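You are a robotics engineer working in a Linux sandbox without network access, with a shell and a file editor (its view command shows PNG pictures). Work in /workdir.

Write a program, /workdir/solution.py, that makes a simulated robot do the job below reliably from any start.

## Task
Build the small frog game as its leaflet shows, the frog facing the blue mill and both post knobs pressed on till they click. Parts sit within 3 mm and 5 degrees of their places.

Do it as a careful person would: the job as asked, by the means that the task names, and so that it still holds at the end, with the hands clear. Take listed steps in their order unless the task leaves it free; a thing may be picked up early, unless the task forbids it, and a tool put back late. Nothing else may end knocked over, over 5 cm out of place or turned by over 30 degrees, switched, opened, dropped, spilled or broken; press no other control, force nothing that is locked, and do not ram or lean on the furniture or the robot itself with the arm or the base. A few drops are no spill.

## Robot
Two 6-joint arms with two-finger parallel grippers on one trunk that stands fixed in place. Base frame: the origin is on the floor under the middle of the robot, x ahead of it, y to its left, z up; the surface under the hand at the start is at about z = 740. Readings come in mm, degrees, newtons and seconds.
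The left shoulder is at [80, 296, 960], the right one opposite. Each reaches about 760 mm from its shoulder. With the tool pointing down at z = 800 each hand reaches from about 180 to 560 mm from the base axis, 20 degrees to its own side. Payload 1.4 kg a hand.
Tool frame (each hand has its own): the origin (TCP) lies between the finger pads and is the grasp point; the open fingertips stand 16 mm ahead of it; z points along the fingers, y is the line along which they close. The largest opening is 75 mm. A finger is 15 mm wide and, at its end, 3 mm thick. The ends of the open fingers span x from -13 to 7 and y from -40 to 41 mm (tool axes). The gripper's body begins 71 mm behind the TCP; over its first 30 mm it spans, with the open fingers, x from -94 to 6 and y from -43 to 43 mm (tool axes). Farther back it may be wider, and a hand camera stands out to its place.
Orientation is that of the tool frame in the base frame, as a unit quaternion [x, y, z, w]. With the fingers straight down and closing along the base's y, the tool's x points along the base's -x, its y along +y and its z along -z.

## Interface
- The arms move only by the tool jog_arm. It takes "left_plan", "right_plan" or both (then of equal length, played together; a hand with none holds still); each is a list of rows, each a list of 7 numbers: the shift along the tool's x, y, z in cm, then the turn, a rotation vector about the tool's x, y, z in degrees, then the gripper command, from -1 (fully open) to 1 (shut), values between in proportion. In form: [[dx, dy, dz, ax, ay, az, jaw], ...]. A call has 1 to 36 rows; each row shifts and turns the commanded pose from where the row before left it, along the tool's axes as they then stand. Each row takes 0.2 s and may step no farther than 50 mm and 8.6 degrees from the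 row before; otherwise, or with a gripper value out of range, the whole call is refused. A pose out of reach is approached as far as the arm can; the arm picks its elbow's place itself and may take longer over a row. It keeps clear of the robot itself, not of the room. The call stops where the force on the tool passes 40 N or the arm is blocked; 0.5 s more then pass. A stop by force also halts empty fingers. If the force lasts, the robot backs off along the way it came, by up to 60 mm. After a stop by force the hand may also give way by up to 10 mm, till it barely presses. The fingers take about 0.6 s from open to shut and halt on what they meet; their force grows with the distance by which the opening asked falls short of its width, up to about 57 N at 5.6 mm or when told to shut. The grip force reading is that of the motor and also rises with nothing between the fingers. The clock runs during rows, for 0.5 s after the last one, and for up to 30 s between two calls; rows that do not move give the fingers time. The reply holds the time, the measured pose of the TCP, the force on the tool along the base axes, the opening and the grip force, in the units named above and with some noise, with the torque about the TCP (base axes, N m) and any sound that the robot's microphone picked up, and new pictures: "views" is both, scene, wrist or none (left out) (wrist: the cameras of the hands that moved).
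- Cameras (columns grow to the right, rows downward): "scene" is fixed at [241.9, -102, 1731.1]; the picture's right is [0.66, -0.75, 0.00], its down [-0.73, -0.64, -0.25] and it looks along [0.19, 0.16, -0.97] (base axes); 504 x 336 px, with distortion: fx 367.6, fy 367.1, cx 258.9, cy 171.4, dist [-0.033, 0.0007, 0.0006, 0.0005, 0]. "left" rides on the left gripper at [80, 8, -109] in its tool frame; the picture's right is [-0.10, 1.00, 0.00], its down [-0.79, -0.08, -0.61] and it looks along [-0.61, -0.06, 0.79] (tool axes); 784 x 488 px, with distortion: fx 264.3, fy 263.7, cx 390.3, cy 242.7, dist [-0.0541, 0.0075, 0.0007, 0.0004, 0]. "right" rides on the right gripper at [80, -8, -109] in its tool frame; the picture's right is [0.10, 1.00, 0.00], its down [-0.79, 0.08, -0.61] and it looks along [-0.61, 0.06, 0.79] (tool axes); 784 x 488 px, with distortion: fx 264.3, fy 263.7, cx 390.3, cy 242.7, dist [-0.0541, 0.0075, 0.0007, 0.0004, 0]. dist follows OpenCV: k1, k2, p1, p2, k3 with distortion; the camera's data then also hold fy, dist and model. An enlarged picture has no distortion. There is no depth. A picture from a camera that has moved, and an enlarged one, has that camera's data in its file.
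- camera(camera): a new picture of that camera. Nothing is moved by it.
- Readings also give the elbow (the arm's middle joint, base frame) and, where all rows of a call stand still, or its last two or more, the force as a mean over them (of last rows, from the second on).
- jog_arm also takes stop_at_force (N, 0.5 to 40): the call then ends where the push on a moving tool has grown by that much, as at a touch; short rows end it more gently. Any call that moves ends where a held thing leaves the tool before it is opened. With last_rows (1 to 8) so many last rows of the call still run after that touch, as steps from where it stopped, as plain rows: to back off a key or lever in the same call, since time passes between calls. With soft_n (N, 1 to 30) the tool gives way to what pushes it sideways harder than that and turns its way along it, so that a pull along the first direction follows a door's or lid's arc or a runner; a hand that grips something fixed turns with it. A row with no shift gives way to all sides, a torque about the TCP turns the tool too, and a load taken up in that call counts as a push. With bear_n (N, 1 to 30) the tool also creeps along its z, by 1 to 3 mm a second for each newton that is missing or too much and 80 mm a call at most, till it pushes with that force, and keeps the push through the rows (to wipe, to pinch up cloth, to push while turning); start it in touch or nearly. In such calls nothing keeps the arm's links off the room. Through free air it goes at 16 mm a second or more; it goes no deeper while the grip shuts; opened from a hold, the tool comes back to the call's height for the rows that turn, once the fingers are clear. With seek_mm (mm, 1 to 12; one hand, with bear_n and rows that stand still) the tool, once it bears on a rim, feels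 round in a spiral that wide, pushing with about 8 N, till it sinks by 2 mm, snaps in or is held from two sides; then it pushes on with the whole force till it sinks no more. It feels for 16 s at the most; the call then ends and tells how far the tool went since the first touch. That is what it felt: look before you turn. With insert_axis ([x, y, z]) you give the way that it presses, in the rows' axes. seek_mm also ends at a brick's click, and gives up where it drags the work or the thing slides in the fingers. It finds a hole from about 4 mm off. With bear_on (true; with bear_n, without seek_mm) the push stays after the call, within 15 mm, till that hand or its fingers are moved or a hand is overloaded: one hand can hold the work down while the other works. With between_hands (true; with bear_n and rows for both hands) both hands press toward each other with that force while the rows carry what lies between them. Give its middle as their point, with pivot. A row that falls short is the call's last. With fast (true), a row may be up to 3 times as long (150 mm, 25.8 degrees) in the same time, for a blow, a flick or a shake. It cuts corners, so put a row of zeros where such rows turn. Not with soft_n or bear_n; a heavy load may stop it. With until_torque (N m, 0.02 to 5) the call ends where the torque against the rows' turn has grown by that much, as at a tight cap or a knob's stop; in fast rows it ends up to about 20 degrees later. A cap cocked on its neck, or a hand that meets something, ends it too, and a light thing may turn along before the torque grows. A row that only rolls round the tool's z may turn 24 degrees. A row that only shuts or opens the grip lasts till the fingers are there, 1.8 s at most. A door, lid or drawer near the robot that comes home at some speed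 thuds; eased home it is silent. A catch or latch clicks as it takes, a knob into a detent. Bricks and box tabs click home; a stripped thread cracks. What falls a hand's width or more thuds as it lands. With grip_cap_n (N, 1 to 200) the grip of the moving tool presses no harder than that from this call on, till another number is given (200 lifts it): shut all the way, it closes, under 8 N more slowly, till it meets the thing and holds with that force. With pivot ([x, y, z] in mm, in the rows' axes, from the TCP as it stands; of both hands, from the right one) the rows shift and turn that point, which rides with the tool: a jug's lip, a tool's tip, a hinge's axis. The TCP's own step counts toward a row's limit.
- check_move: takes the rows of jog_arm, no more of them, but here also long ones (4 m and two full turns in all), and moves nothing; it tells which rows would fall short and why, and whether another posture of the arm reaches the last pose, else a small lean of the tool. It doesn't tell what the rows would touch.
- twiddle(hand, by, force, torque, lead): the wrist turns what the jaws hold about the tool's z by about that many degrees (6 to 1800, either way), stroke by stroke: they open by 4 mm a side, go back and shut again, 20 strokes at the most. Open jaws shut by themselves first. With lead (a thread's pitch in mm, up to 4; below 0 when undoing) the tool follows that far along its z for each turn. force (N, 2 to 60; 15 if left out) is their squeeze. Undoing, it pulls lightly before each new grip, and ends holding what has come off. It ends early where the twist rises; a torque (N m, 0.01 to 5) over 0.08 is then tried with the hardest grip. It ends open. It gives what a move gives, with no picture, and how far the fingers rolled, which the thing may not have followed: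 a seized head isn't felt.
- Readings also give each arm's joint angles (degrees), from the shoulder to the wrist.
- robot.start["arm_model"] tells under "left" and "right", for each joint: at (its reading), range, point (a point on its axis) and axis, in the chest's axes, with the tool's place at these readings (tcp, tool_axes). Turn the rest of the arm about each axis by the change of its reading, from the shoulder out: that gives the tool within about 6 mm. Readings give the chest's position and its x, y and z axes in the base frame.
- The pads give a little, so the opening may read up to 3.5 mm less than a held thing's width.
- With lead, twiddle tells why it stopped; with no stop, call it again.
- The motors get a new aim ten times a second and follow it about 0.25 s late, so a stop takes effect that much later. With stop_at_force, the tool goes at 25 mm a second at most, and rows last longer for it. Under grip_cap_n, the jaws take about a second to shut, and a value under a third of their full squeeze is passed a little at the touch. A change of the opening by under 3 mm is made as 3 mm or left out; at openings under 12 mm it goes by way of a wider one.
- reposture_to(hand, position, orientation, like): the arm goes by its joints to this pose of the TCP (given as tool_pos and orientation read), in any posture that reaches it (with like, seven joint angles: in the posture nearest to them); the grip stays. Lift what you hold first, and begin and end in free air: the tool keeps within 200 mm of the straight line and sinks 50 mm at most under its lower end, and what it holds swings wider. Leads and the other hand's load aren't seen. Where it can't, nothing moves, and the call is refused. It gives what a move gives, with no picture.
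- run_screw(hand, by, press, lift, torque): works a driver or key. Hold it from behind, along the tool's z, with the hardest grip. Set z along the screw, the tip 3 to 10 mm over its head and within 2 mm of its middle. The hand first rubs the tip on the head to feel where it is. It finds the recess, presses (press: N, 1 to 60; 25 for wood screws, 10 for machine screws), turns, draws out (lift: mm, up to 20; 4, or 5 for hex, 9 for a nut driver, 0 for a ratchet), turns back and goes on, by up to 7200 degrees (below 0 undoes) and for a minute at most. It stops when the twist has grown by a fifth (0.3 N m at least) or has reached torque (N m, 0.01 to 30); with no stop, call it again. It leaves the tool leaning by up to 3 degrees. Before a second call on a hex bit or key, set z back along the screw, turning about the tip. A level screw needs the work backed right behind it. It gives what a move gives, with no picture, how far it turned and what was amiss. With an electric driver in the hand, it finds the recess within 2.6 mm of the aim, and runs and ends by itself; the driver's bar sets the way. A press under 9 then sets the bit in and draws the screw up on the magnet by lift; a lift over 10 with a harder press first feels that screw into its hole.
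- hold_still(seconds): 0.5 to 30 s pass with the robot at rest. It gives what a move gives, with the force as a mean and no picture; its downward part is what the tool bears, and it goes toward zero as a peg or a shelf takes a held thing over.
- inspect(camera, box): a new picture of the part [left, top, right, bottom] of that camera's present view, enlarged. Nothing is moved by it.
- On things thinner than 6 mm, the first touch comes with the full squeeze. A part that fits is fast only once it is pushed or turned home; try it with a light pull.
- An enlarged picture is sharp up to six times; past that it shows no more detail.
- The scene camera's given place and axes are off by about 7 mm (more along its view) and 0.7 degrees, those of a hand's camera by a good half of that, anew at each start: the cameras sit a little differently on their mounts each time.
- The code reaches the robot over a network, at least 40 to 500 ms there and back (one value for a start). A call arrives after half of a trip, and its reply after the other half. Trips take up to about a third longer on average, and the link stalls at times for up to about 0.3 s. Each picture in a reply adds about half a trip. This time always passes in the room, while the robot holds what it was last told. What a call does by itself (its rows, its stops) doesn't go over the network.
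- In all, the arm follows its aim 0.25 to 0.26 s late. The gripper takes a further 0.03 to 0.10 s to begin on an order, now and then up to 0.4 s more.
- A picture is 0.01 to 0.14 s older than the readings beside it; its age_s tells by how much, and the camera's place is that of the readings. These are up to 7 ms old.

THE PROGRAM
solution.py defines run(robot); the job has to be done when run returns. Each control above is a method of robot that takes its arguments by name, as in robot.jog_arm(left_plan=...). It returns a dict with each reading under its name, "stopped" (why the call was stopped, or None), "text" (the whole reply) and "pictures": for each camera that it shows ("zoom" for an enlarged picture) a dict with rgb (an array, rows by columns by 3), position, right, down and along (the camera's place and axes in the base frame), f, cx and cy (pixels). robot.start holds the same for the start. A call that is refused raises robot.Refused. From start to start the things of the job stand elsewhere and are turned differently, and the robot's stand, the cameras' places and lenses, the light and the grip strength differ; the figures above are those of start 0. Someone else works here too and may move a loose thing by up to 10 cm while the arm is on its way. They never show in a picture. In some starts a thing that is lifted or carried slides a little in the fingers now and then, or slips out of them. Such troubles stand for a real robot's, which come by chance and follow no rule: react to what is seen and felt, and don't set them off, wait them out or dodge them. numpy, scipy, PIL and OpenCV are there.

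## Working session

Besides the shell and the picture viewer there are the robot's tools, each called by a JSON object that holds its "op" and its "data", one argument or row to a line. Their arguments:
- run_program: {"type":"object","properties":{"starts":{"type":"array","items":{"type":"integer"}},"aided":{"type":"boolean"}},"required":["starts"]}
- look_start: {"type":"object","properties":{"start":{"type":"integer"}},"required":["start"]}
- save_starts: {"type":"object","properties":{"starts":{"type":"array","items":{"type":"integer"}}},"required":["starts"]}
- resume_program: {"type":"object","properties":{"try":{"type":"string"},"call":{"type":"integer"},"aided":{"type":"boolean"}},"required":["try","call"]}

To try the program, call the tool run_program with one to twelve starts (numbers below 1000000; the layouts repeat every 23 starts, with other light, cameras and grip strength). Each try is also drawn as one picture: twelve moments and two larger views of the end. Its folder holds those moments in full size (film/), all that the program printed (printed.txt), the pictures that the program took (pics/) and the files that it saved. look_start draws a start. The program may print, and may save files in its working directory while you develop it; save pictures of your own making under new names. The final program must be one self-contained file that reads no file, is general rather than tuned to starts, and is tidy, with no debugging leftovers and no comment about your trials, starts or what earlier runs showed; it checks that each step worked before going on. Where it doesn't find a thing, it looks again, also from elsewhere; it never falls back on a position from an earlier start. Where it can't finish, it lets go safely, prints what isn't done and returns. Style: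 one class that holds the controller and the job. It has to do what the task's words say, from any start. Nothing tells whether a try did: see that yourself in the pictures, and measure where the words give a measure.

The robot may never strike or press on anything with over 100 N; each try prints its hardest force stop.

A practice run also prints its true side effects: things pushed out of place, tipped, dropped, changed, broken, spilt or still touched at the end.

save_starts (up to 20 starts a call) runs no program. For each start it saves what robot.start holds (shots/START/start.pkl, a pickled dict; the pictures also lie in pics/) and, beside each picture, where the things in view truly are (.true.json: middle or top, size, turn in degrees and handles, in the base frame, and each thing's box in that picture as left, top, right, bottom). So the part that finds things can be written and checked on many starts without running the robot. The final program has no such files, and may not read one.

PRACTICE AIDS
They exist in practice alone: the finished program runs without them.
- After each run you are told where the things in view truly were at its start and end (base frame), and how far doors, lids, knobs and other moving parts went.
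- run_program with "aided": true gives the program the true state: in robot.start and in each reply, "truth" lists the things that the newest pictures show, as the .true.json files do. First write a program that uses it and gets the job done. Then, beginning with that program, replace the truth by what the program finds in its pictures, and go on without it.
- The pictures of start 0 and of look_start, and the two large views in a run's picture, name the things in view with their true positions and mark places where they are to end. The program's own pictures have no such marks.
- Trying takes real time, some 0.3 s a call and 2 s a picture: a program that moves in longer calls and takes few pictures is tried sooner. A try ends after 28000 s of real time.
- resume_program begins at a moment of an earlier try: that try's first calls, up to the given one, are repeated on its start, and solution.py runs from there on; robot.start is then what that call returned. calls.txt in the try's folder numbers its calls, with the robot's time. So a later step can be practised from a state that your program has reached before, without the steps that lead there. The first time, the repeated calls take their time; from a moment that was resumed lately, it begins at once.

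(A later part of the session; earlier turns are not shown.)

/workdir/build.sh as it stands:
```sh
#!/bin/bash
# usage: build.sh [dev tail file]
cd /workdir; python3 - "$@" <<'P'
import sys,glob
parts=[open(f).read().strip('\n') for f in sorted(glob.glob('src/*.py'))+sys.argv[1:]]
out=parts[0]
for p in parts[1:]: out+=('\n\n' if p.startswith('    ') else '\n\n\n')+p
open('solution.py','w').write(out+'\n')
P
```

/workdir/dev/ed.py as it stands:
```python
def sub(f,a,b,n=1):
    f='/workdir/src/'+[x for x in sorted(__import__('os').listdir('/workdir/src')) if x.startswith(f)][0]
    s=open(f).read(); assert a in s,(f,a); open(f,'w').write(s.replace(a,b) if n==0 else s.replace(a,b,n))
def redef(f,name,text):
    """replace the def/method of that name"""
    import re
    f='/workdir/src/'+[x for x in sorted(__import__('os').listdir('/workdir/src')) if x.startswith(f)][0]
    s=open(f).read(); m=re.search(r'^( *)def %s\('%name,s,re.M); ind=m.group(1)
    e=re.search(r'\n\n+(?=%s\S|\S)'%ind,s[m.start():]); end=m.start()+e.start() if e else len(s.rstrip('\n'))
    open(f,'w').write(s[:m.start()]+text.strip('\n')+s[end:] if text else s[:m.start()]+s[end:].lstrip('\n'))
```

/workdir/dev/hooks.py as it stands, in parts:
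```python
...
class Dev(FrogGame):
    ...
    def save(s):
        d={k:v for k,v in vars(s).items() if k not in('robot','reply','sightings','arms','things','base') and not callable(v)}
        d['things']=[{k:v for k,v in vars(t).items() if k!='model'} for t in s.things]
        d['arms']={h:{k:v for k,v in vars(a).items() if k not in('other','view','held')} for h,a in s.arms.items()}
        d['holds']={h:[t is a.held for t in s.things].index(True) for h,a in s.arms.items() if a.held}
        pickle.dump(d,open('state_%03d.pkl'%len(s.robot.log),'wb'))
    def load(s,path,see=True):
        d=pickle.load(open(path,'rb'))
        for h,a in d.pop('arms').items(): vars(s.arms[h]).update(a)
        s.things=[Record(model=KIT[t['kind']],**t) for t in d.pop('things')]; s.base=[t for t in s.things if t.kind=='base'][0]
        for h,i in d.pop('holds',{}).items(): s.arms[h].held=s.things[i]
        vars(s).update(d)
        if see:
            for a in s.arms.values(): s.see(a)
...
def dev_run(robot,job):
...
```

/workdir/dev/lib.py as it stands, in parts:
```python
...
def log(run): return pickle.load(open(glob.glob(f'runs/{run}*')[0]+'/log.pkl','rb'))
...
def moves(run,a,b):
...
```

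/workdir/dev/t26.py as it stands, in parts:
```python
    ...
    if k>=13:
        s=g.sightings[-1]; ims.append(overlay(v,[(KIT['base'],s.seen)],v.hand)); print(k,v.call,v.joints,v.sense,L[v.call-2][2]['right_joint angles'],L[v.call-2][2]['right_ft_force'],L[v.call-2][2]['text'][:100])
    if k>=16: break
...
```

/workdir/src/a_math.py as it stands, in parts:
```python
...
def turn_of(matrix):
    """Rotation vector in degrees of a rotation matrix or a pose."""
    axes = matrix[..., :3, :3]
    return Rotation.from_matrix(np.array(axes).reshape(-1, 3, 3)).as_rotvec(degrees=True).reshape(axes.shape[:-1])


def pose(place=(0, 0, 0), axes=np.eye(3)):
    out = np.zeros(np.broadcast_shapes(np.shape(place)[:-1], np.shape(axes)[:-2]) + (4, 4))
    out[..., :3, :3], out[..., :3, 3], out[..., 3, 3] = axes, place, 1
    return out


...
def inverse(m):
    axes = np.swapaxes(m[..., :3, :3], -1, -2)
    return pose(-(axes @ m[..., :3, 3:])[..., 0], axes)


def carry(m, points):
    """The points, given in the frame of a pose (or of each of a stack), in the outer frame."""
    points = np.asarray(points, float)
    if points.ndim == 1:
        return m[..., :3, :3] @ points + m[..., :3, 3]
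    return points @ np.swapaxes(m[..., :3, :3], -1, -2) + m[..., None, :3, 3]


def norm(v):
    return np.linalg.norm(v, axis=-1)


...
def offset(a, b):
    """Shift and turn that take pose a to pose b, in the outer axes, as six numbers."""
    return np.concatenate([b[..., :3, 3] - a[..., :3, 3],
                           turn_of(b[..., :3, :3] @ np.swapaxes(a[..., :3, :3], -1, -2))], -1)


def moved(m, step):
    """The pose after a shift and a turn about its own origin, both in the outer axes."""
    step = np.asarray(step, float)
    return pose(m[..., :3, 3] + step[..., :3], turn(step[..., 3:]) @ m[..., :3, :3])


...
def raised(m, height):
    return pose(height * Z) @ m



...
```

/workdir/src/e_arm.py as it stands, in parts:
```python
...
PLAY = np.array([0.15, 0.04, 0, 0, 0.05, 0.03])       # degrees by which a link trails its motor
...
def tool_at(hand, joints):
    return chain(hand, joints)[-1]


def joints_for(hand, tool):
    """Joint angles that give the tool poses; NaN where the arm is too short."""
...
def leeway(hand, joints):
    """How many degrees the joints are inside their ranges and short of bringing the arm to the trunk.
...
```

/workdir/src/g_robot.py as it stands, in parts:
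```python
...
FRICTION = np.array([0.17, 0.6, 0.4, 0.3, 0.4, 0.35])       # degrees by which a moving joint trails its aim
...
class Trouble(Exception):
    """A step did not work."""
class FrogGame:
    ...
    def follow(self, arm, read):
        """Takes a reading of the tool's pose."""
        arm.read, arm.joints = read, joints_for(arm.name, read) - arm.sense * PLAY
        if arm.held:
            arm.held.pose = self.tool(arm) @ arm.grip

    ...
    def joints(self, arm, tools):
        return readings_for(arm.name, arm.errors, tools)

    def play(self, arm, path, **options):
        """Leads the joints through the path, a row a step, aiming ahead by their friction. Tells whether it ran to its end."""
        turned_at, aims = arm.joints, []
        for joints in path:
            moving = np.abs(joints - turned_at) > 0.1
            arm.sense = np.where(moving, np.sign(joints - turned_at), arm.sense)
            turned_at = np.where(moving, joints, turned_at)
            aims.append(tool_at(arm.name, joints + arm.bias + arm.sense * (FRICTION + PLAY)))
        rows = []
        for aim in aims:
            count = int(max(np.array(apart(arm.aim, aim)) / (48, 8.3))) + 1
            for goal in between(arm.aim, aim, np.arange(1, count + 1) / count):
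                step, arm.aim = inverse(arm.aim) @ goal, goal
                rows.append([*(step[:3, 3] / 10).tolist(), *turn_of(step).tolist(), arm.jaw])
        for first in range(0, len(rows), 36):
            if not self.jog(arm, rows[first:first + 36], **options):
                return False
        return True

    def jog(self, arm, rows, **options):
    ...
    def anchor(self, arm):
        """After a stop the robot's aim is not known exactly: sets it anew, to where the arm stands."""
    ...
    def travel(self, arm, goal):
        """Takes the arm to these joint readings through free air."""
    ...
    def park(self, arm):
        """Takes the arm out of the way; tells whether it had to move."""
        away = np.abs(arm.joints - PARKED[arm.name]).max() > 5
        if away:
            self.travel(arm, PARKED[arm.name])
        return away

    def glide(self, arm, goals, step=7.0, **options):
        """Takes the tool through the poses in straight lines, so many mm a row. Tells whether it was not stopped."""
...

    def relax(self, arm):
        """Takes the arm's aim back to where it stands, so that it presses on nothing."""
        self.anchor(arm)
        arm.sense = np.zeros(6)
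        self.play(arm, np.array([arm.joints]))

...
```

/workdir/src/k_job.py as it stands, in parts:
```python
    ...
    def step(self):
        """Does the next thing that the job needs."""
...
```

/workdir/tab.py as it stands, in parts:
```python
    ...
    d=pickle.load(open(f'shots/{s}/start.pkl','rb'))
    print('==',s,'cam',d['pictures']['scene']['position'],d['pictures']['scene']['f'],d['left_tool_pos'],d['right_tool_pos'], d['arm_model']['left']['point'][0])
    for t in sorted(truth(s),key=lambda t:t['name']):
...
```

```bash
cd /workdir && export OMP_NUM_THREADS=1; python3 - <<'P'
exec(open('dev/lib.py').read())
np.set_printoptions(precision=2, suppress=True, linewidth=190,formatter={'float':lambda x:'%.2f'%x})
moves('030',598,648)
st,L=log('030'); print(L[600][1])
P
```

```text
599 r 5 [14.23 53.22 28.04 89.12 -15.68 100.79] d [-0.30 14.11 -8.99 -5.49 0.08 0.64] aim- [0.11 0.89 -0.74 -0.38 -0.78 0.16] [-8.8, -2.3, -3.4] 
601 r 4 [15.86 53.18 29.65 87.75 -15.17 101.38] d [1.64 -0.04 1.62 -1.37 0.51 0.59] aim- [-0.07 -0.46 -0.72 0.16 -0.14 -0.22] [5.6, 2.1, 0.8] 
602 r 5 [15.63 52.99 30.05 87.39 -15.70 100.71] d [-0.23 -0.19 0.39 -0.36 -0.53 -0.67] aim- [-0.00 -0.29 -1.60 0.80 -0.65 -0.57] [3.7, 0.7, -0.4] 
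603 r 5 [15.21 53.22 28.50 88.53 -15.34 100.70] d [-0.42 0.23 -1.54 1.14 0.36 -0.01] aim- [-0.24 -0.43 -0.77 0.15 0.00 0.32] [4.3, 0.3, 0.5] 
605 r 4 [15.32 53.10 29.91 87.50 -15.86 101.31] d [0.11 -0.12 1.41 -1.03 -0.52 0.61] aim- [-0.04 -0.57 -1.41 0.67 -0.64 -0.17] [8.3, 1.5, 0.2] 
606 r 5 [14.92 53.40 28.60 88.76 -15.23 100.50] d [-0.39 0.30 -1.32 1.26 0.63 -0.81] aim- [-0.35 -0.98 -0.29 -0.35 -0.29 -0.35] [7.0, 1.1, 0.5] 
607 r 4 [15.14 52.46 30.69 87.10 -16.07 101.26] d [0.21 -0.95 2.09 -1.66 -0.84 0.76] aim- [0.07 -0.33 -1.90 0.79 -0.59 -0.13] [5.8, 2.5, 0.6] 
609 r 7 [15.54 51.42 33.96 84.24 -15.58 101.29] d [0.40 -1.04 3.27 -2.85 0.49 0.03] aim- [0.10 -0.24 -0.30 -0.04 0.19 -0.12] [4.8, -1.0, 1.3] 
610 r 2 [14.95 52.74 27.40 89.32 -15.36 100.63] d [-0.59 1.32 -6.56 5.07 0.23 -0.67] aim- [-0.27 1.13 -1.12 0.60 -0.01 -0.39] [-6.4, -1.8, -2.4] 
612 r 13 [15.46 51.67 33.37 84.88 -15.75 100.78] d [0.51 -1.07 5.97 -4.43 -0.40 0.16] aim- [0.11 0.01 -0.38 -0.34 -0.63 0.24] [4.8, 0.7, 0.7] 
613 r 2 [14.68 53.29 26.60 90.17 -15.41 100.69] d [-0.78 1.62 -6.77 5.28 0.34 -0.09] aim- [-0.07 1.16 -1.15 0.17 -0.04 0.15] [-7.1, -1.5, -1.8] 
615 r 3 [15.03 53.32 27.47 89.35 -15.40 100.87] d [0.35 0.03 0.87 -0.81 0.01 0.18] aim- [0.19 -0.35 -0.15 -0.47 0.02 -0.04] [-1.1, -0.9, -1.2] 
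616 r 3 [15.25 53.70 27.65 88.99 -15.21 100.22] d [0.21 0.38 0.18 -0.36 0.19 -0.65] aim- [0.07 -0.63 0.24 -0.67 -0.19 -0.18] [1.6, 0.3, -0.8] 
617 r 4 [15.20 53.75 28.84 88.03 -15.81 101.34] d [-0.04 0.04 1.19 -0.96 -0.60 1.11] aim- [0.08 -0.81 -0.49 -0.06 -0.64 -0.20] [3.2, 0.0, 0.2] 
618 r 5 [15.15 53.58 28.83 88.08 -15.24 100.44] d [-0.05 -0.17 -0.02 0.05 0.57 -0.90] aim- [0.12 -0.80 -0.73 0.12 -0.15 -0.37] [7.0, 1.4, -0.4] 
620 r 5 [14.92 51.87 31.18 86.79 -16.25 101.11] d [-0.23 -1.71 2.36 -1.29 -1.01 0.68] aim- [-0.35 -0.19 -1.89 0.90 -0.80 -0.07] [1.8, 0.9, -0.2] 
621 r 4 [15.00 52.34 29.61 88.07 -16.50 100.53] d [0.08 0.47 -1.58 1.29 -0.25 -0.58] aim- [0.13 -0.32 -0.85 0.17 -0.50 -0.41] [5.2, 1.9, 0.5] 
622 r 3 [15.09 52.15 30.33 87.54 -15.87 100.90] d [0.09 -0.20 0.73 -0.53 0.63 0.37] aim- [0.10 -0.06 -1.42 0.48 -0.03 0.13] [3.8, 0.6, -0.3] 
623 r 4 [15.03 52.72 29.53 87.85 -16.61 100.39] d [-0.06 0.57 -0.80 0.31 -0.73 -0.51] aim- [0.17 -0.45 -0.77 0.27 -0.31 -0.15] [-1.6, -1.1, -1.5] 
625 r 4 [15.10 52.53 29.70 87.76 -15.42 101.29] d [0.08 -0.19 0.17 -0.10 1.19 0.90] aim- [0.18 -0.06 -1.26 0.50 -0.15 -0.09] [7.3, 1.1, 1.0] 
626 r 4 [15.14 52.76 30.36 87.61 -16.31 100.47] d [0.04 0.24 0.66 -0.15 -0.89 -0.82] aim- [0.16 -0.13 -2.12 0.76 -0.43 -0.33] [-2.7, -0.3, -1.8] 
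627 r 5 [14.97 52.83 29.73 88.36 -15.57 101.05] d [-0.17 0.06 -0.62 0.76 0.74 0.57] aim- [0.33 -0.16 -1.49 0.19 -0.07 0.03] [0.5, 0.8, -0.6] 
628 r 5 [15.25 53.20 28.26 88.80 -16.21 100.31] d [0.28 0.38 -1.48 0.43 -0.63 -0.73] aim- [0.15 -0.55 -0.02 -0.50 -0.53 -0.14] [3.0, 0.2, 1.8] 
629 r 8 [15.54 51.48 33.34 84.94 -16.21 101.01] d [0.29 -1.73 5.08 -3.85 -0.00 0.69] aim- [0.04 -0.15 0.83 -1.32 0.49 0.33] [4.8, 0.1, 4.1] 
630 r 2 [14.92 52.56 28.59 88.37 -15.71 100.70] d [-0.63 1.09 -4.75 3.43 0.49 -0.31] aim- [-0.29 1.48 -1.86 1.00 0.02 -0.30] [-3.9, -1.0, -1.1] 
632 r 3 [15.10 52.96 29.03 88.29 -16.22 100.32] d [0.18 0.40 0.44 -0.08 -0.51 -0.38] aim- [0.12 -0.91 0.55 -0.93 -0.53 0.03] [-4.7, -0.8, -2.3] 
633 r 4 [15.16 51.91 31.63 86.55 -16.28 101.32] d [0.07 -1.05 2.61 -1.74 -0.06 1.00] aim- [0.01 -0.16 -1.45 0.34 -0.42 -0.01] [9.9, 1.7, 1.5] 
634 r 4 [14.82 52.59 28.55 88.32 -15.72 100.20] d [-0.34 0.68 -3.08 1.77 0.56 -1.13] aim- [0.27 -0.51 0.66 -0.85 -0.00 -0.00] [-2.3, -1.2, -0.7] 
635 r 3 [14.96 52.39 30.53 87.08 -16.30 101.05] d [0.15 -0.20 1.97 -1.24 -0.58 0.86] aim- [0.25 -0.39 -0.42 -0.09 -0.51 0.18] [-1.1, -0.2, -0.7] 
637 r 4 [15.24 52.43 30.75 87.18 -15.52 100.73] d [0.28 0.04 0.23 0.10 0.77 -0.32] aim- [0.12 -0.35 -1.17 0.24 -0.12 -0.42] [5.1, 2.0, 1.1] 
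638 r 5 [14.82 52.73 28.29 88.64 -16.11 100.37] d [-0.42 0.30 -2.46 1.46 -0.59 -0.37] aim- [-0.16 -0.61 0.73 -0.92 -0.63 -0.07] [3.0, 1.4, 0.6] 
639 r 3 [15.25 52.65 30.70 87.23 -15.55 101.36] d [0.43 -0.08 2.41 -1.42 0.56 1.00] aim- [0.07 -0.68 -0.77 -0.08 -0.20 -0.10] [-1.3, -0.5, -1.8] 
640 r 5 [14.85 52.54 29.10 88.14 -16.28 100.48] d [-0.40 -0.11 -1.61 0.91 -0.73 -0.89] aim- [-0.23 -0.66 0.30 -0.71 -0.56 -0.34] [0.4, -0.9, -0.2] 
642 r 3 [15.08 52.43 30.04 87.25 -16.31 101.05] d [0.23 -0.11 0.94 -0.89 -0.03 0.57] aim- [0.09 -0.43 -0.30 -0.07 -0.53 0.04] [-3.3, -1.2, -1.3] 
643 r 4 [15.12 52.19 30.36 87.29 -15.76 100.62] d [0.04 -0.24 0.32 0.04 0.55 -0.43] aim- [0.03 -0.06 -0.81 0.17 -0.08 -0.42] [5.0, 0.9, 1.2] 
644 r 8 [15.31 51.90 35.22 83.38 -16.31 101.16] d [0.18 -0.29 4.87 -3.91 -0.55 0.54] aim- [0.06 -0.55 -0.86 0.22 -0.63 0.02] [6.5, 1.9, 0.3] 
645 r 4 [15.41 51.11 38.96 80.20 -16.41 101.30] d [0.10 -0.79 3.74 -3.18 -0.10 0.14] aim- [0.18 -0.26 0.25 -0.92 0.35 0.01] [7.8, 2.3, 3.0] 
646 r 1 [15.17 51.36 38.42 80.66 -16.39 101.04] d [-0.23 0.25 -0.54 0.46 0.02 -0.26] aim- [-0.03 0.15 -0.42 -0.16 -0.44 0.10] [-3.5, 0.1, -1.7] 
647 r 2 [15.15 51.42 38.29 80.74 -16.39 101.03] d [-0.02 0.06 -0.13 0.08 -0.00 -0.02] aim- [-0.01 0.09 -0.29 -0.24 -0.43 0.12] [-1.7, 1.0, -0.4] 
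648 r 5 [13.69 51.35 31.53 87.39 -16.57 99.76] d [-1.47 -0.07 -6.76 6.65 -0.18 -1.26] aim- [-0.22 1.83 -2.24 1.02 -0.20 -0.37] [-5.3, -1.4, -1.4] 
{'right_plan': [[0.467852976706493, -0.3659184585769708, 0.015034110028011582, 0.5475343086504054, -0.9823728268430041, -0.5931595841982991, 1.0], [0.39592820144663676, -0.0011659557752864203, -0.04252735249182251, 0.04642197112378435, -0.10436140747567034, -0.3714594301877643, 1.0], [0.19421803729720183, -0.0025135846962939467, -0.37278121172470263, -0.9774071949477695, 0.2166443683217852, -0.3175252888953747, 1.0], [-0.040286783315136174, -0.11265151411103033, 0.35526684533907654, 0.03984198162059709, 0.015185765583151602, -0.02863665510932237, 1.0]]}
```

```bash
cd /workdir && cat > dev/e11.py <<'P'
def job(g):
    a=g.arms['right']; out=[]
    g.park(a.other)
    def to(j,rows=1):
        aim=tool_at('right',j); step=inverse(a.aim)@aim; a.aim=aim
        g.jog(a,[[*(step[:3,3]/10).tolist(),*turn_of(step).tolist(),a.jaw]]+[[0,0,0,0,0,0,a.jaw]]*(rows-1))
        out.append((j.copy(),joints_for('right',a.read),g.reply['clock']))
    for J in ([15,45,29,88,-16,101.],[-12,15,84,60,-30,-96.]):
        J=np.array(J); g.travel(a,J); j=joints_for('right',a.aim); sg=np.array([1,1,-1,1,-1,1])
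        for _ in range(6): to(j)
        for n,d in ((8,1),(16,-1),(16,1)):
            for _ in range(n): j=j+sg*d*0.15; to(j)
        for k in range(8):
            j=j+sg*(-1)**(k+1)*(1.6 if k<4 else 0.8); to(j); to(j); to(j)
    pickle.dump(out,open('stair.pkl','wb'))
def run(robot): dev_run(robot,job)
P
./build.sh dev/hooks.py dev/e11.py
```

```text
(no output)
```

{"op": "run_program", "data": {
  "starts": [1,6]
}}

```text
start 1: the program ran to its end; ended at 138 s after 145 calls; force stops 0; side effects: none; picture: runs/031_start1/film.png
truly, at the start (base frame, mm): small frog game base middle [455.0, -80.0, 818.0], turned -90.0 degrees; brass frog middle [308.0, -13.0, 777.0], turned -76.0 degrees; blue mill middle [510.0, -351.0, 753.0], turned 38.0 degrees; yellow bridge middle [431.0, -336.0, 760.0], turned -166.0 degrees; sloping side board middle [457.0, 72.0, 785.0], turned 9.0 degrees; yellow bridge middle [647.0, -306.0, 760.0], turned 126.0 degrees; sloping side board middle [451.0, 109.0, 785.0], turned 9.0 degrees; lettered back board middle [445.0, 147.0, 794.0], turned 9.0 degrees; top rail middle [316.0, -44.0, 746.0], turned -83.0 degrees; yellow sun middle [371.0, -356.0, 766.0], turned -135.0 degrees; post knob middle [504.0, 253.0, 753.0], turned 42.0 degrees; post knob middle [595.0, 32.0, 753.0], turned 137.0 degrees; brass follower middle [340.0, 500.0, 745.0], turned -90.0 degrees; peg holder middle [415.0, -260.0, 752.0], turned -90.0 degrees; piston wing nut middle [430.0, 470.0, 751.0], turned -90.0 degrees; piston spacer middle [340.0, 600.0, 752.0], turned -90.0 degrees
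truly, at the end (base frame, mm): small frog game base middle [455.0, -80.0, 818.0], turned -90.0 degrees; brass frog middle [308.0, -13.0, 777.0], turned -76.0 degrees; blue mill middle [510.0, -351.0, 753.0], turned 38.0 degrees; yellow bridge middle [431.0, -336.0, 760.0], turned -166.0 degrees; sloping side board middle [457.0, 72.0, 785.0], turned 9.0 degrees; yellow bridge middle [647.0, -306.0, 760.0], turned 126.0 degrees; sloping side board middle [451.0, 109.0, 785.0], turned 9.0 degrees; lettered back board middle [445.0, 147.0, 794.0], turned 9.0 degrees; top rail middle [316.0, -44.0, 746.0], turned -83.0 degrees; yellow sun middle [371.0, -356.0, 766.0], turned -135.0 degrees; post knob middle [504.0, 253.0, 753.0], turned 42.0 degrees; post knob middle [595.0, 32.0, 753.0], turned 137.0 degrees; peg holder middle [415.0, -260.0, 752.0], turned -90.0 degrees; brass follower middle [340.0, 500.0, 745.0], turned -90.0 degrees; piston wing nut middle [430.0, 470.0, 751.0], turned -90.0 degrees; piston spacer middle [340.0, 600.0, 752.0], turned -90.0 degrees
end call 145 t=138 cpu=4

start 6: the program ran to its end; ended at 126 s after 145 calls; force stops 0; side effects: none; picture: runs/031_start6/film.png
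truly, at the start (base frame, mm): small frog game base middle [446.0, 58.0, 818.0], turned -94.0 degrees; brass frog middle [310.0, -201.0, 764.0], turned 63.0 degrees; blue mill middle [389.0, -223.0, 753.0], turned 103.0 degrees; yellow bridge middle [275.0, -47.0, 760.0], turned -55.0 degrees; sloping side board middle [526.0, 272.0, 785.0], turned -25.0 degrees; yellow bridge middle [456.0, -166.0, 760.0], turned 30.0 degrees; sloping side board middle [541.0, 307.0, 785.0], turned -25.0 degrees; lettered back board middle [557.0, 341.0, 794.0], turned -25.0 degrees; top rail middle [312.0, 70.0, 746.0], turned -90.0 degrees; yellow sun middle [603.0, 81.0, 766.0], turned -132.0 degrees; post knob middle [289.0, 306.0, 753.0], turned 91.0 degrees; post knob middle [342.0, 290.0, 753.0], turned 65.0 degrees; peg holder middle [415.0, -110.0, 752.0], turned -90.0 degrees; board holder middle [541.0, 307.0, 754.0], turned -25.0 degrees
truly, at the end (base frame, mm): small frog game base middle [446.0, 58.0, 818.0], turned -94.0 degrees; brass frog middle [310.0, -201.0, 764.0], turned 63.0 degrees; blue mill middle [389.0, -223.0, 753.0], turned 103.0 degrees; yellow bridge middle [275.0, -47.0, 760.0], turned -55.0 degrees; sloping side board middle [526.0, 272.0, 785.0], turned -25.0 degrees; yellow bridge middle [456.0, -166.0, 760.0], turned 30.0 degrees; sloping side board middle [541.0, 307.0, 785.0], turned -25.0 degrees; lettered back board middle [557.0, 341.0, 794.0], turned -25.0 degrees; top rail middle [312.0, 70.0, 746.0], turned -90.0 degrees; yellow sun middle [603.0, 81.0, 766.0], turned -132.0 degrees; post knob middle [289.0, 306.0, 753.0], turned 91.0 degrees; post knob middle [342.0, 290.0, 753.0], turned 65.0 degrees; peg holder middle [415.0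, -110.0, 752.0], turned -90.0 degrees; board holder middle [541.0, 307.0, 754.0], turned -25.0 degrees; brass follower middle [340.0, 650.0, 745.0], turned -90.0 degrees; piston wing nut middle [430.0, 620.0, 751.0], turned -90.0 degrees
end call 145 t=126 cpu=4
```

```bash
cd /workdir && python3 - <<'P'
import pickle,numpy as np,cv2
ims=[]
for run in ('031_start1','031_start6'):
    D=pickle.load(open(f'runs/{run}/stair.pkl','rb')); n=len(D)//2
    for part in (D[:n],D[n:]):
        A=np.array([d[0] for d in part]); R=np.array([d[1] for d in part]); row=[]
        for j in range(6):
            im=np.full((260,330,3),255,np.uint8); c=A[0,j]
            for v in (-1,0,1): cv2.line(im,(0,130-60*v),(330,130-60*v),(220,220,220))
            for S,col in ((A,(200,0,0)),(R,(0,0,255))):
                pts=np.int32(np.c_[5+np.arange(n)*4.6,130-60*(S[:,j]-c)]); cv2.polylines(im,[pts],False,col,1,cv2.LINE_AA)
            cv2.putText(im,'J%d'%(j+1),(5,20),0,.6,(0,0,0)); row.append(im)
        ims.append(np.hstack(row))
cv2.imwrite('pics/b.png',np.vstack(ims))
P
```

```text
(no output)
```

View /workdir/pics/b.png

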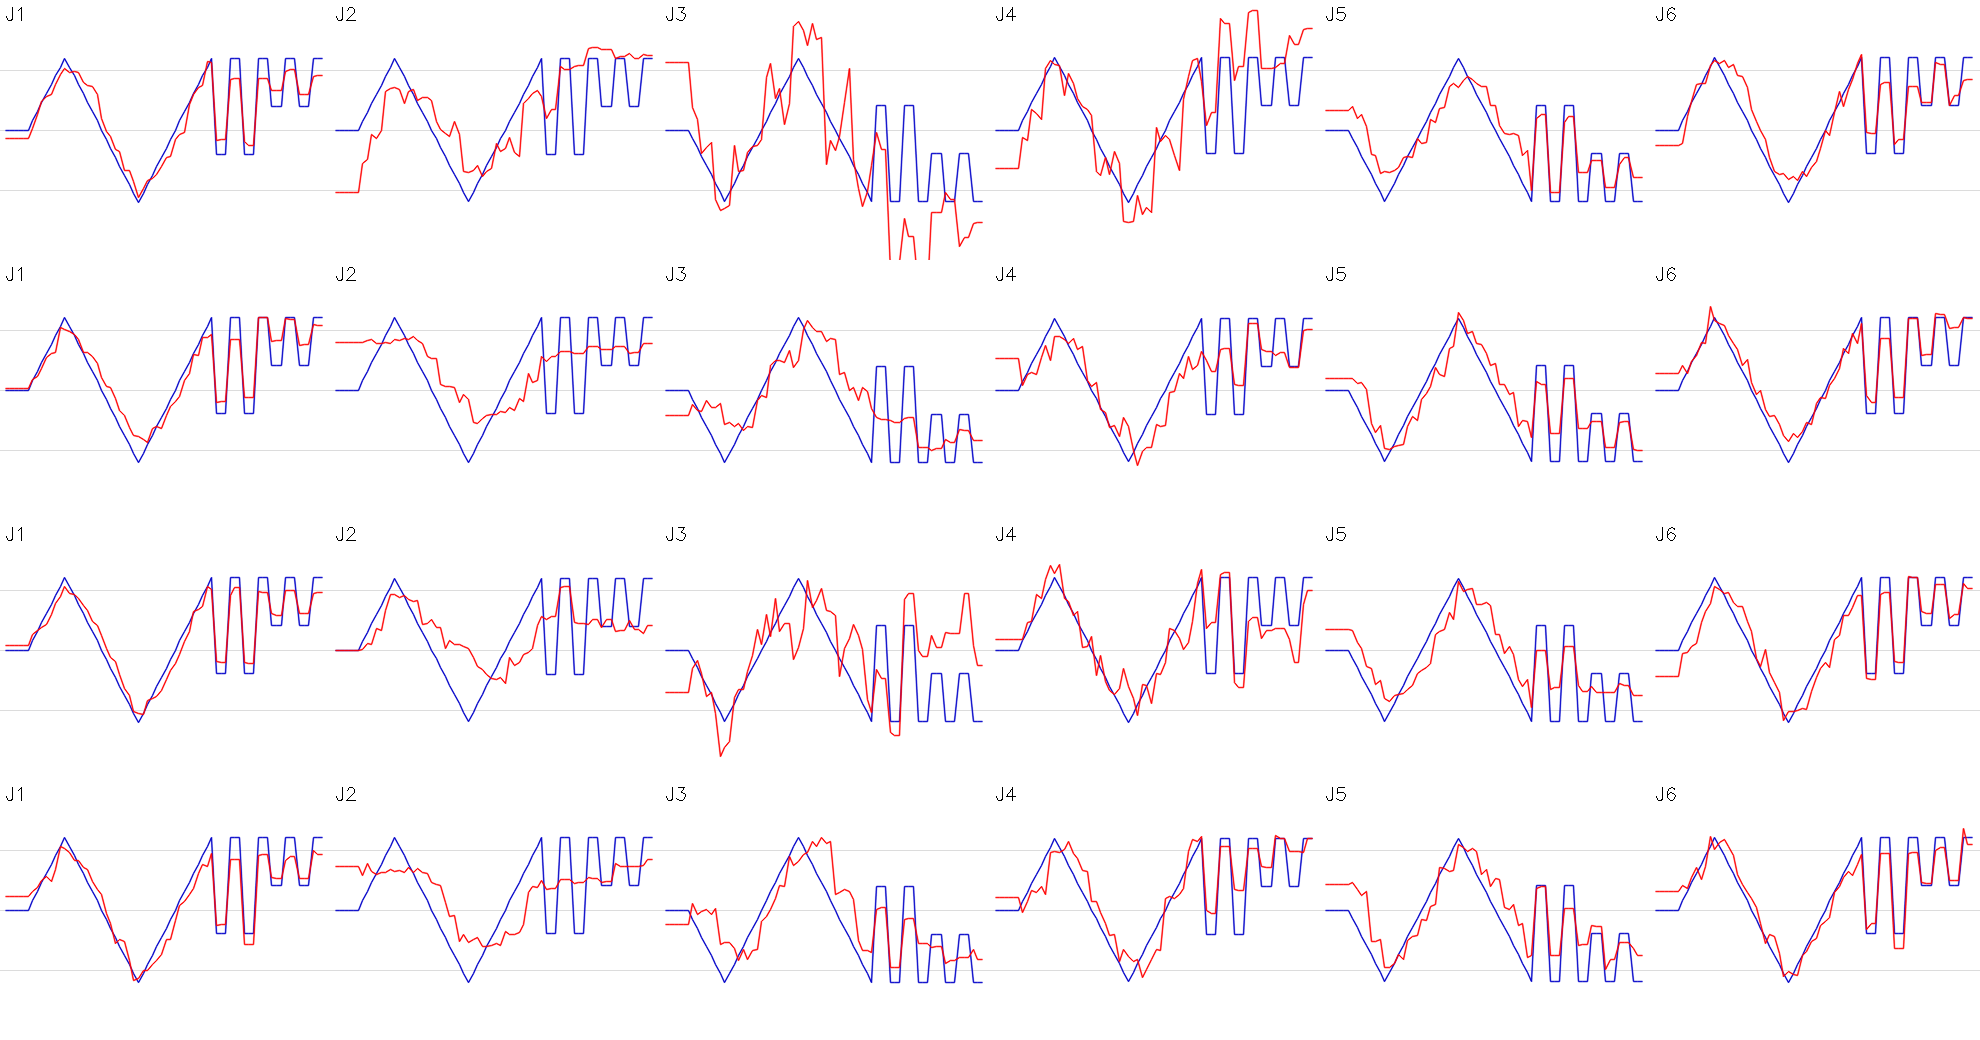

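```bash
cd /workdir && python3 - <<'P'
exec(open('dev/lib.py').read())
ims=[]
for run in ('031_start1','031_start6'):
    D=pickle.load(open(f'runs/{run}/stair.pkl','rb')); n=len(D)//2
    for part in (D[:n],D[n:]):
        A=tool_at('right',np.array([d[0] for d in part])); R=tool_at('right',np.array([d[1] for d in part])); row=[]
        A,R=offset(A[:1],A),offset(A[:1],R)
        for j in range(6):
            im=np.full((260,330,3),255,np.uint8); s=10 if j<3 else 40
            for v in (-10,-5,0,5,10) if j<3 else (-1,0,1): cv2.line(im,(0,130-s*v),(330,130-s*v),(220,220,220))
            for S,col in ((A,(200,0,0)),(R,(0,0,255)),(R-A,(0,140,0))):
                pts=np.int32(np.c_[5+np.arange(n)*4.6,130-s*(S[:,j])]); cv2.polylines(im,[pts],False,col,1,cv2.LINE_AA)
            cv2.putText(im,'xyzabc'[j],(5,20),0,.6,(0,0,0)); row.append(im)
        ims.append(np.hstack(row))
cv2.imwrite('pics/b.png',np.vstack(ims))
st,L=log('031_start1')
for n,k,o,a in L[2:30]:
    rd=pose(o['right_tool_pos'],Rotation.from_quat(o['right_orientation']).as_matrix()); print(joints_for('right',rd),o['right_joint angles'],o['right_ft_force'],o['clock'])
P
```

```text
[ 2.99 -3.79 93.68 89.28 -0.42  3.  ] [2.9, -3.7, 0.0, 107.4, 75.6, 89.5, 2.9] [0.4, 0.3, -0.2] 4.3
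[ 15.16  44.56  29.62  87.27 -15.98 100.99] [15.2, 44.5, 0.0, 43.5, 73.4, 74.0, 101.1] [-9.1, -3.1, -3.2] 9.1
[ 15.18  44.6   29.73  87.05 -16.13 101.11] [15.2, 44.7, 0.0, 43.2, 73.5, 73.9, 101.0] [-4.9, -0.9, -1.8] 9.9
[ 15.18  44.6   29.73  87.05 -16.13 101.11] [15.2, 44.7, 0.0, 43.2, 73.5, 73.9, 101.0] [-4.4, -1.3, -2.1] 10.8
[ 15.18  44.6   29.73  87.05 -16.13 101.11] [15.2, 44.7, 0.0, 43.2, 73.5, 73.9, 101.0] [-5.9, -1.8, -1.4] 11.7
[ 15.18  44.6   29.73  87.05 -16.13 101.11] [15.2, 44.7, 0.0, 43.2, 73.5, 73.9, 101.0] [-4.6, -0.6, -1.4] 12.5
[ 15.18  44.6   29.73  87.05 -16.13 101.11] [15.2, 44.7, 0.0, 43.2, 73.5, 73.9, 101.0] [-4.3, -1.2, -1.9] 13.4
[ 15.18  44.6   29.73  87.05 -16.13 101.11] [15.2, 44.7, 0.0, 43.2, 73.5, 73.9, 101.0] [-4.8, -1.4, -1.9] 14.2
[ 15.35  45.08  28.97  87.57 -16.05 101.16] [15.3, 44.9, 0.0, 43.1, 73.6, 73.9, 101.3] [-7.8, -2.5, -2.9] 15.1
[ 15.57  45.15  28.77  87.52 -16.27 101.61] [15.6, 45.1, 0.0, 42.6, 73.7, 73.8, 101.6] [-6.4, -1.9, -2.5] 15.9
[ 15.8   45.56  28.21  88.04 -16.2  101.86] [15.8, 45.6, 0.0, 41.8, 74.4, 73.8, 101.9] [-8.2, -2.4, -3.8] 16.9
[ 15.87  45.49  28.3   87.98 -16.4  102.14] [15.9, 45.6, 0.0, 41.9, 74.4, 73.6, 102.1] [-1.2, -1.8, -0.8] 17.8
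[ 15.91  45.63  28.39  87.87 -16.85 102.15] [15.9, 45.8, 0.0, 41.8, 74.3, 73.2, 102.1] [-4.7, -1.5, -1.4] 18.6
[ 16.08  46.28  27.45  88.73 -16.87 102.16] [16.1, 46.3, 0.0, 41.1, 75.0, 73.2, 102.3] [-7.2, -2.9, -2.7] 19.5
[ 16.25  46.33  27.26  88.86 -17.17 102.45] [16.3, 46.3, 0.0, 41.1, 75.0, 72.9, 102.5] [0.8, 0.5, 1.3] 20.3
[ 16.34  46.34  27.29  88.79 -17.14 102.54] [16.4, 46.3, 0.0, 41.1, 75.0, 72.9, 102.5] [-1.3, -0.7, 0.0] 21.2
[ 16.28  46.32  27.35  88.77 -17.16 102.48] [16.3, 46.3, 0.0, 41.1, 75.0, 72.9, 102.5] [0.6, 0.4, 1.2] 22.1
[ 16.3   46.08  28.34  88.27 -17.12 102.54] [16.3, 46.2, 0.0, 41.8, 74.7, 72.9, 102.5] [2.0, -0.1, 1.4] 22.9
[ 16.28  46.28  27.9   88.64 -17.07 102.41] [16.3, 46.2, 0.0, 41.7, 74.8, 72.9, 102.5] [1.3, -0.4, -0.6] 23.8
[ 16.1   46.31  27.92  88.48 -16.91 102.47] [16.1, 46.2, 0.0, 41.9, 74.6, 73.1, 102.5] [-2.4, -0.3, -0.6] 24.6
[ 16.06  46.14  28.23  88.22 -16.9  102.28] [16.1, 46.2, 0.0, 41.9, 74.5, 73.1, 102.3] [-1.5, -0.1, -0.1] 25.5
[ 16.05  46.18  28.32  88.09 -16.9  102.27] [16.0, 46.2, 0.0, 42.0, 74.4, 73.1, 102.3] [0.3, 0.2, -0.3] 26.4
[ 15.9   46.18  28.34  88.04 -16.6  102.08] [15.9, 46.2, 0.0, 42.1, 74.2, 73.4, 102.0] [2.8, 1.3, 0.6] 27.2
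[ 15.51  46.13  28.44  87.94 -16.67 101.71] [15.5, 46.2, 0.0, 42.1, 74.3, 73.4, 101.7] [1.3, 1.0, 0.0] 28.1
[ 15.29  45.78  29.47  87.01 -16.66 101.53] [15.3, 45.7, 0.0, 43.4, 73.1, 73.4, 101.5] [4.6, 1.1, 1.0] 28.9
[ 15.21  45.65  29.7   86.95 -16.28 101.38] [15.2, 45.7, 0.0, 43.4, 73.2, 73.7, 101.4] [0.3, 0.3, -0.3] 29.8
[ 15.    45.58  29.12  87.23 -16.32 101.23] [15.0, 45.7, 0.0, 42.6, 73.6, 73.7, 101.1] [-3.3, 0.5, -1.9] 30.7
[ 14.96  45.54  29.3   86.96 -16.1  100.91] [15.0, 45.7, 0.0, 42.8, 73.4, 74.0, 101.0] [3.4, 1.1, 1.0] 31.5
```

View /workdir/pics/b.png

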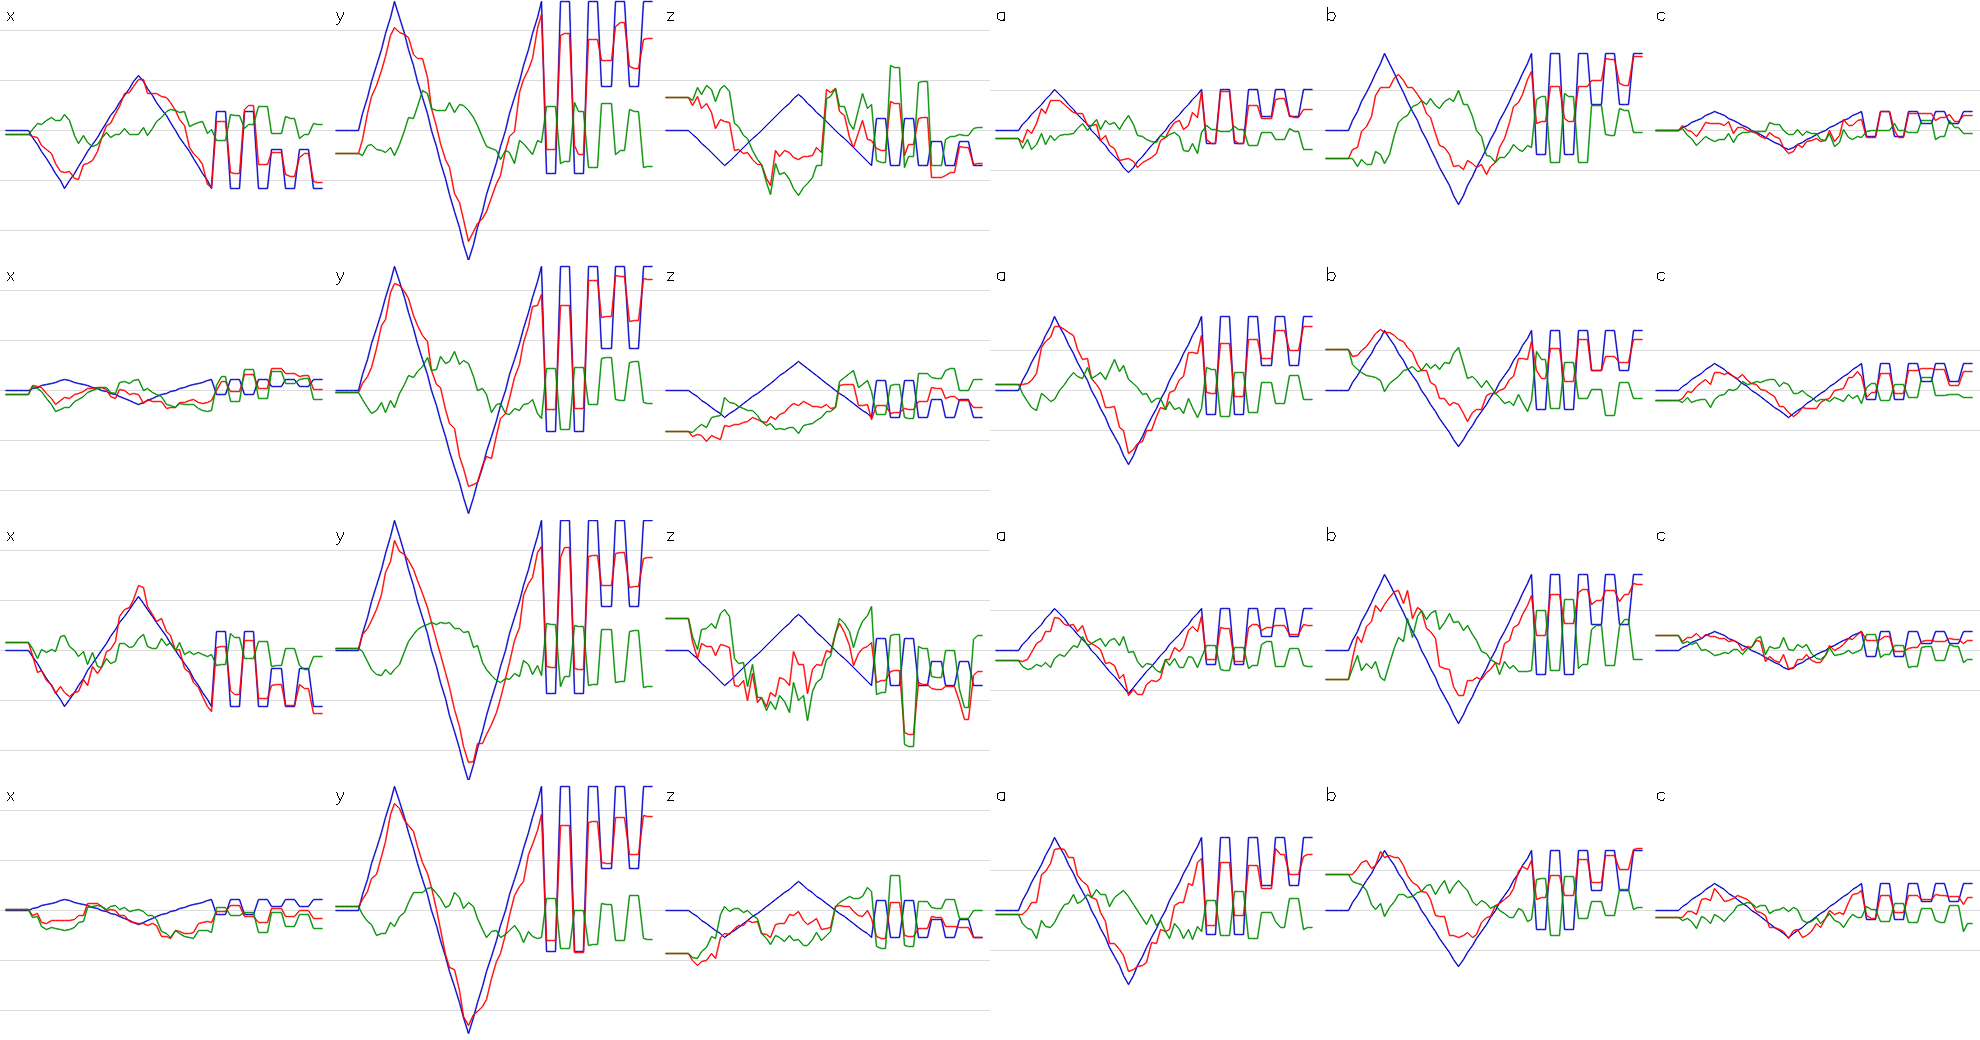

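```bash
cd /workdir && sed -n 1,95p src/a_math.py
```

```text
"""Builds the small frog game in the leaflet's order.

Every part and the game's base are described by a model made of convex pieces. The hand cameras
fit these models to the edges in their pictures, which tells where the hand, the part in it and the
part's seat truly are. Lengths are in mm and angles in degrees; a pose is a 4 x 4 matrix.
"""
import functools
import itertools
from types import SimpleNamespace as Record

import cv2
import numpy as np
from scipy import ndimage
from scipy.linalg import block_diag
from scipy.optimize import least_squares
from scipy.spatial import ConvexHull
from scipy.spatial.transform import Rotation

X, Y, Z = np.eye(3)


# ---------------------------------------------------------------- poses

def turn(vector):
    """Rotation matrix (or a stack of them) of a rotation vector in degrees."""
    return Rotation.from_rotvec(np.array(vector, float), degrees=True).as_matrix()


def turn_of(matrix):
    """Rotation vector in degrees of a rotation matrix or a pose."""
    axes = matrix[..., :3, :3]
    return Rotation.from_matrix(np.array(axes).reshape(-1, 3, 3)).as_rotvec(degrees=True).reshape(axes.shape[:-1])


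def pose(place=(0, 0, 0), axes=np.eye(3)):
    out = np.zeros(np.broadcast_shapes(np.shape(place)[:-1], np.shape(axes)[:-2]) + (4, 4))
    out[..., :3, :3], out[..., :3, 3], out[..., 3, 3] = axes, place, 1
    return out


def spin(vector):
    return pose(axes=turn(vector))


def inverse(m):
    axes = np.swapaxes(m[..., :3, :3], -1, -2)
    return pose(-(axes @ m[..., :3, 3:])[..., 0], axes)


def carry(m, points):
    """The points, given in the frame of a pose (or of each of a stack), in the outer frame."""
    points = np.asarray(points, float)
    if points.ndim == 1:
        return m[..., :3, :3] @ points + m[..., :3, 3]
    return points @ np.swapaxes(m[..., :3, :3], -1, -2) + m[..., None, :3, 3]


def norm(v):
    return np.linalg.norm(v, axis=-1)


def unit(v):
    return v / np.maximum(norm(v), 1e-9)[..., None]


def offset(a, b):
    """Shift and turn that take pose a to pose b, in the outer axes, as six numbers."""
    return np.concatenate([b[..., :3, 3] - a[..., :3, 3],
                           turn_of(b[..., :3, :3] @ np.swapaxes(a[..., :3, :3], -1, -2))], -1)


def moved(m, step):
    """The pose after a shift and a turn about its own origin, both in the outer axes."""
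    step = np.asarray(step, float)
    return pose(m[..., :3, 3] + step[..., :3], turn(step[..., 3:]) @ m[..., :3, :3])


def apart(a, b):
    """Distance and angle between two poses."""
    step = offset(a, b)
    return norm(step[..., :3]), norm(step[..., 3:])


def between(a, b, shares):
    return moved(a, np.asarray(shares)[..., None] * offset(a, b))


def raised(m, height):
    return pose(height * Z) @ m



def heading(m):
    """The angle of the pose's x axis about the vertical."""
    return np.degrees(np.arctan2(m[1, 0], m[0, 0]))
```

```bash
cd /workdir && python3 - <<'P'
exec(open('dev/ed.py').read())
sub('g','''            aims.append(tool_at(arm.name, joints + arm.bias + arm.sense * (FRICTION + PLAY)))
        rows = []
''','''            aims.append(tool_at(arm.name, joints + arm.bias + arm.sense * (FRICTION + PLAY)))
        return self.aim_at(arm, aims, **options)

    def aim_at(self, arm, aims, **options):
        """Leads the robot's aim through these poses. Tells whether it ran to its end."""
        rows = []
''')
sub('g','''    def relax(self, arm):''','''    def nudge(self, arm, step, focus=0 * Z, rows=1):
        """Shifts and turns the aim by the step, about a point of the tool. Tells whether the hand was not stopped."""
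        self.anchor(arm)
        path = self.joints(arm, moved(self.tool(arm) @ pose(focus), np.linspace(0, 1, rows + 1)[:, None] * step) @ pose(-focus))
        if leeway(arm.name, path).min() < -2:
            raise Trouble("the %s arm does not reach" % arm.name)
        reads, motors = tool_at(arm.name, path), joints_for(arm.name, arm.read)
        done = self.aim_at(arm, reads[1:] @ inverse(reads[0]) @ arm.aim)
        arm.sense = np.clip(arm.sense + (joints_for(arm.name, arm.read) - motors) / np.maximum(PLAY, 0.1), -1, 1)
        self.follow(arm, arm.read)
        return done

    def creep(self, arm, goal, way, points, tolerance):
        """Brings the tool to the pose along the way, in short steps, till the points of the tool are in line with their places."""
        focus, gains, before = np.mean(points, 0), np.ones(6), np.zeros(6)
        for attempt in range(12):
            tool = self.tool(arm)
            miss = offset(tool @ pose(focus), goal @ pose(focus))
            ahead, aside = miss[:3] @ way, norm(np.cross(carry(goal, points) - carry(tool, points), way)).max()
            if aside < tolerance * (1 + attempt / 12) and abs(ahead) < 1.5 + attempt / 8:
                break
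            miss[:3] -= ahead * way
            gains = np.where(miss * before > 0.6 * before ** 2, np.minimum(1.4 * gains, 2.0), 0.8)
            before = miss
            step = np.clip(gains * miss, -np.repeat((3.5, 1), 3), np.repeat((3.5, 1), 3)) + np.r_[np.clip(ahead, -4, 5) * way, 0, 0, 0]
            if not self.nudge(arm, step, focus):
                raise Trouble("the %s hand was stopped" % arm.name)
        self.crept = attempt, aside, ahead  # DEV

    def relax(self, arm):''')
P
cat > dev/e11.py <<'P'
def job(g):
    a=g.arms['right']; g.park(a.other); R=np.random.default_rng(1); out=[]
    for J in ([15,45,29,88,-16,101.],[-12,15,84,60,-30,-96.],[20,5,85,50,10,12.],[45,45,28,66,20,32.],[30,10,70,90,0,-60.]):
      for long in (0,1):
        goal=tool_at('right',np.array(J)); pts=carry(inverse(goal),goal[:3,3]+(np.array([(0,-87,-78),(0,87,-78)]) if long else np.array([(0,-17,-35),(0,17,-35)])))
        def err(goal): return norm((carry(goal,pts)-carry(g.tool(a),pts))[:,:2]).max()
        for mode in ('creep','home'):
            g.travel(a,g.joints(a,pose(R.normal(size=3)*15+50*Z)@goal)); g.travel(a,g.joints(a,raised(goal,10))); e0=err(goal); r=[]
            for k in range(2):
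                G=pose(np.r_[R.normal(size=2)*1.2*k,0])@goal; n=len(g.robot.log)
                (g.creep if mode=='creep' else g.home_in)(a,G,-Z,pts,0.7); r+=[len(g.robot.log)-n,err(G),g.tool(a)[2,3]-G[2,3]]
            if mode=='creep': g.nudge(a,np.r_[-7*Z,0,0,0],rows=3)
            else: g.glide(a,[raised(G,-7)],2.0)
            out.append((mode=='creep',long,e0,*r,err(G),g.tool(a)[2,3]-G[2,3]+7))
    out=np.array(out); np.save('out.npy',out)
    for c in (1,0):
        for l in (0,1): print(c,l,np.sqrt((out[(out[:,0]==c)&(out[:,1]==l),2:]**2).mean(0)).round(2).tolist())
def run(robot): dev_run(robot,job)
P
./build.sh dev/hooks.py dev/e11.py
```

```text
(no output)
```

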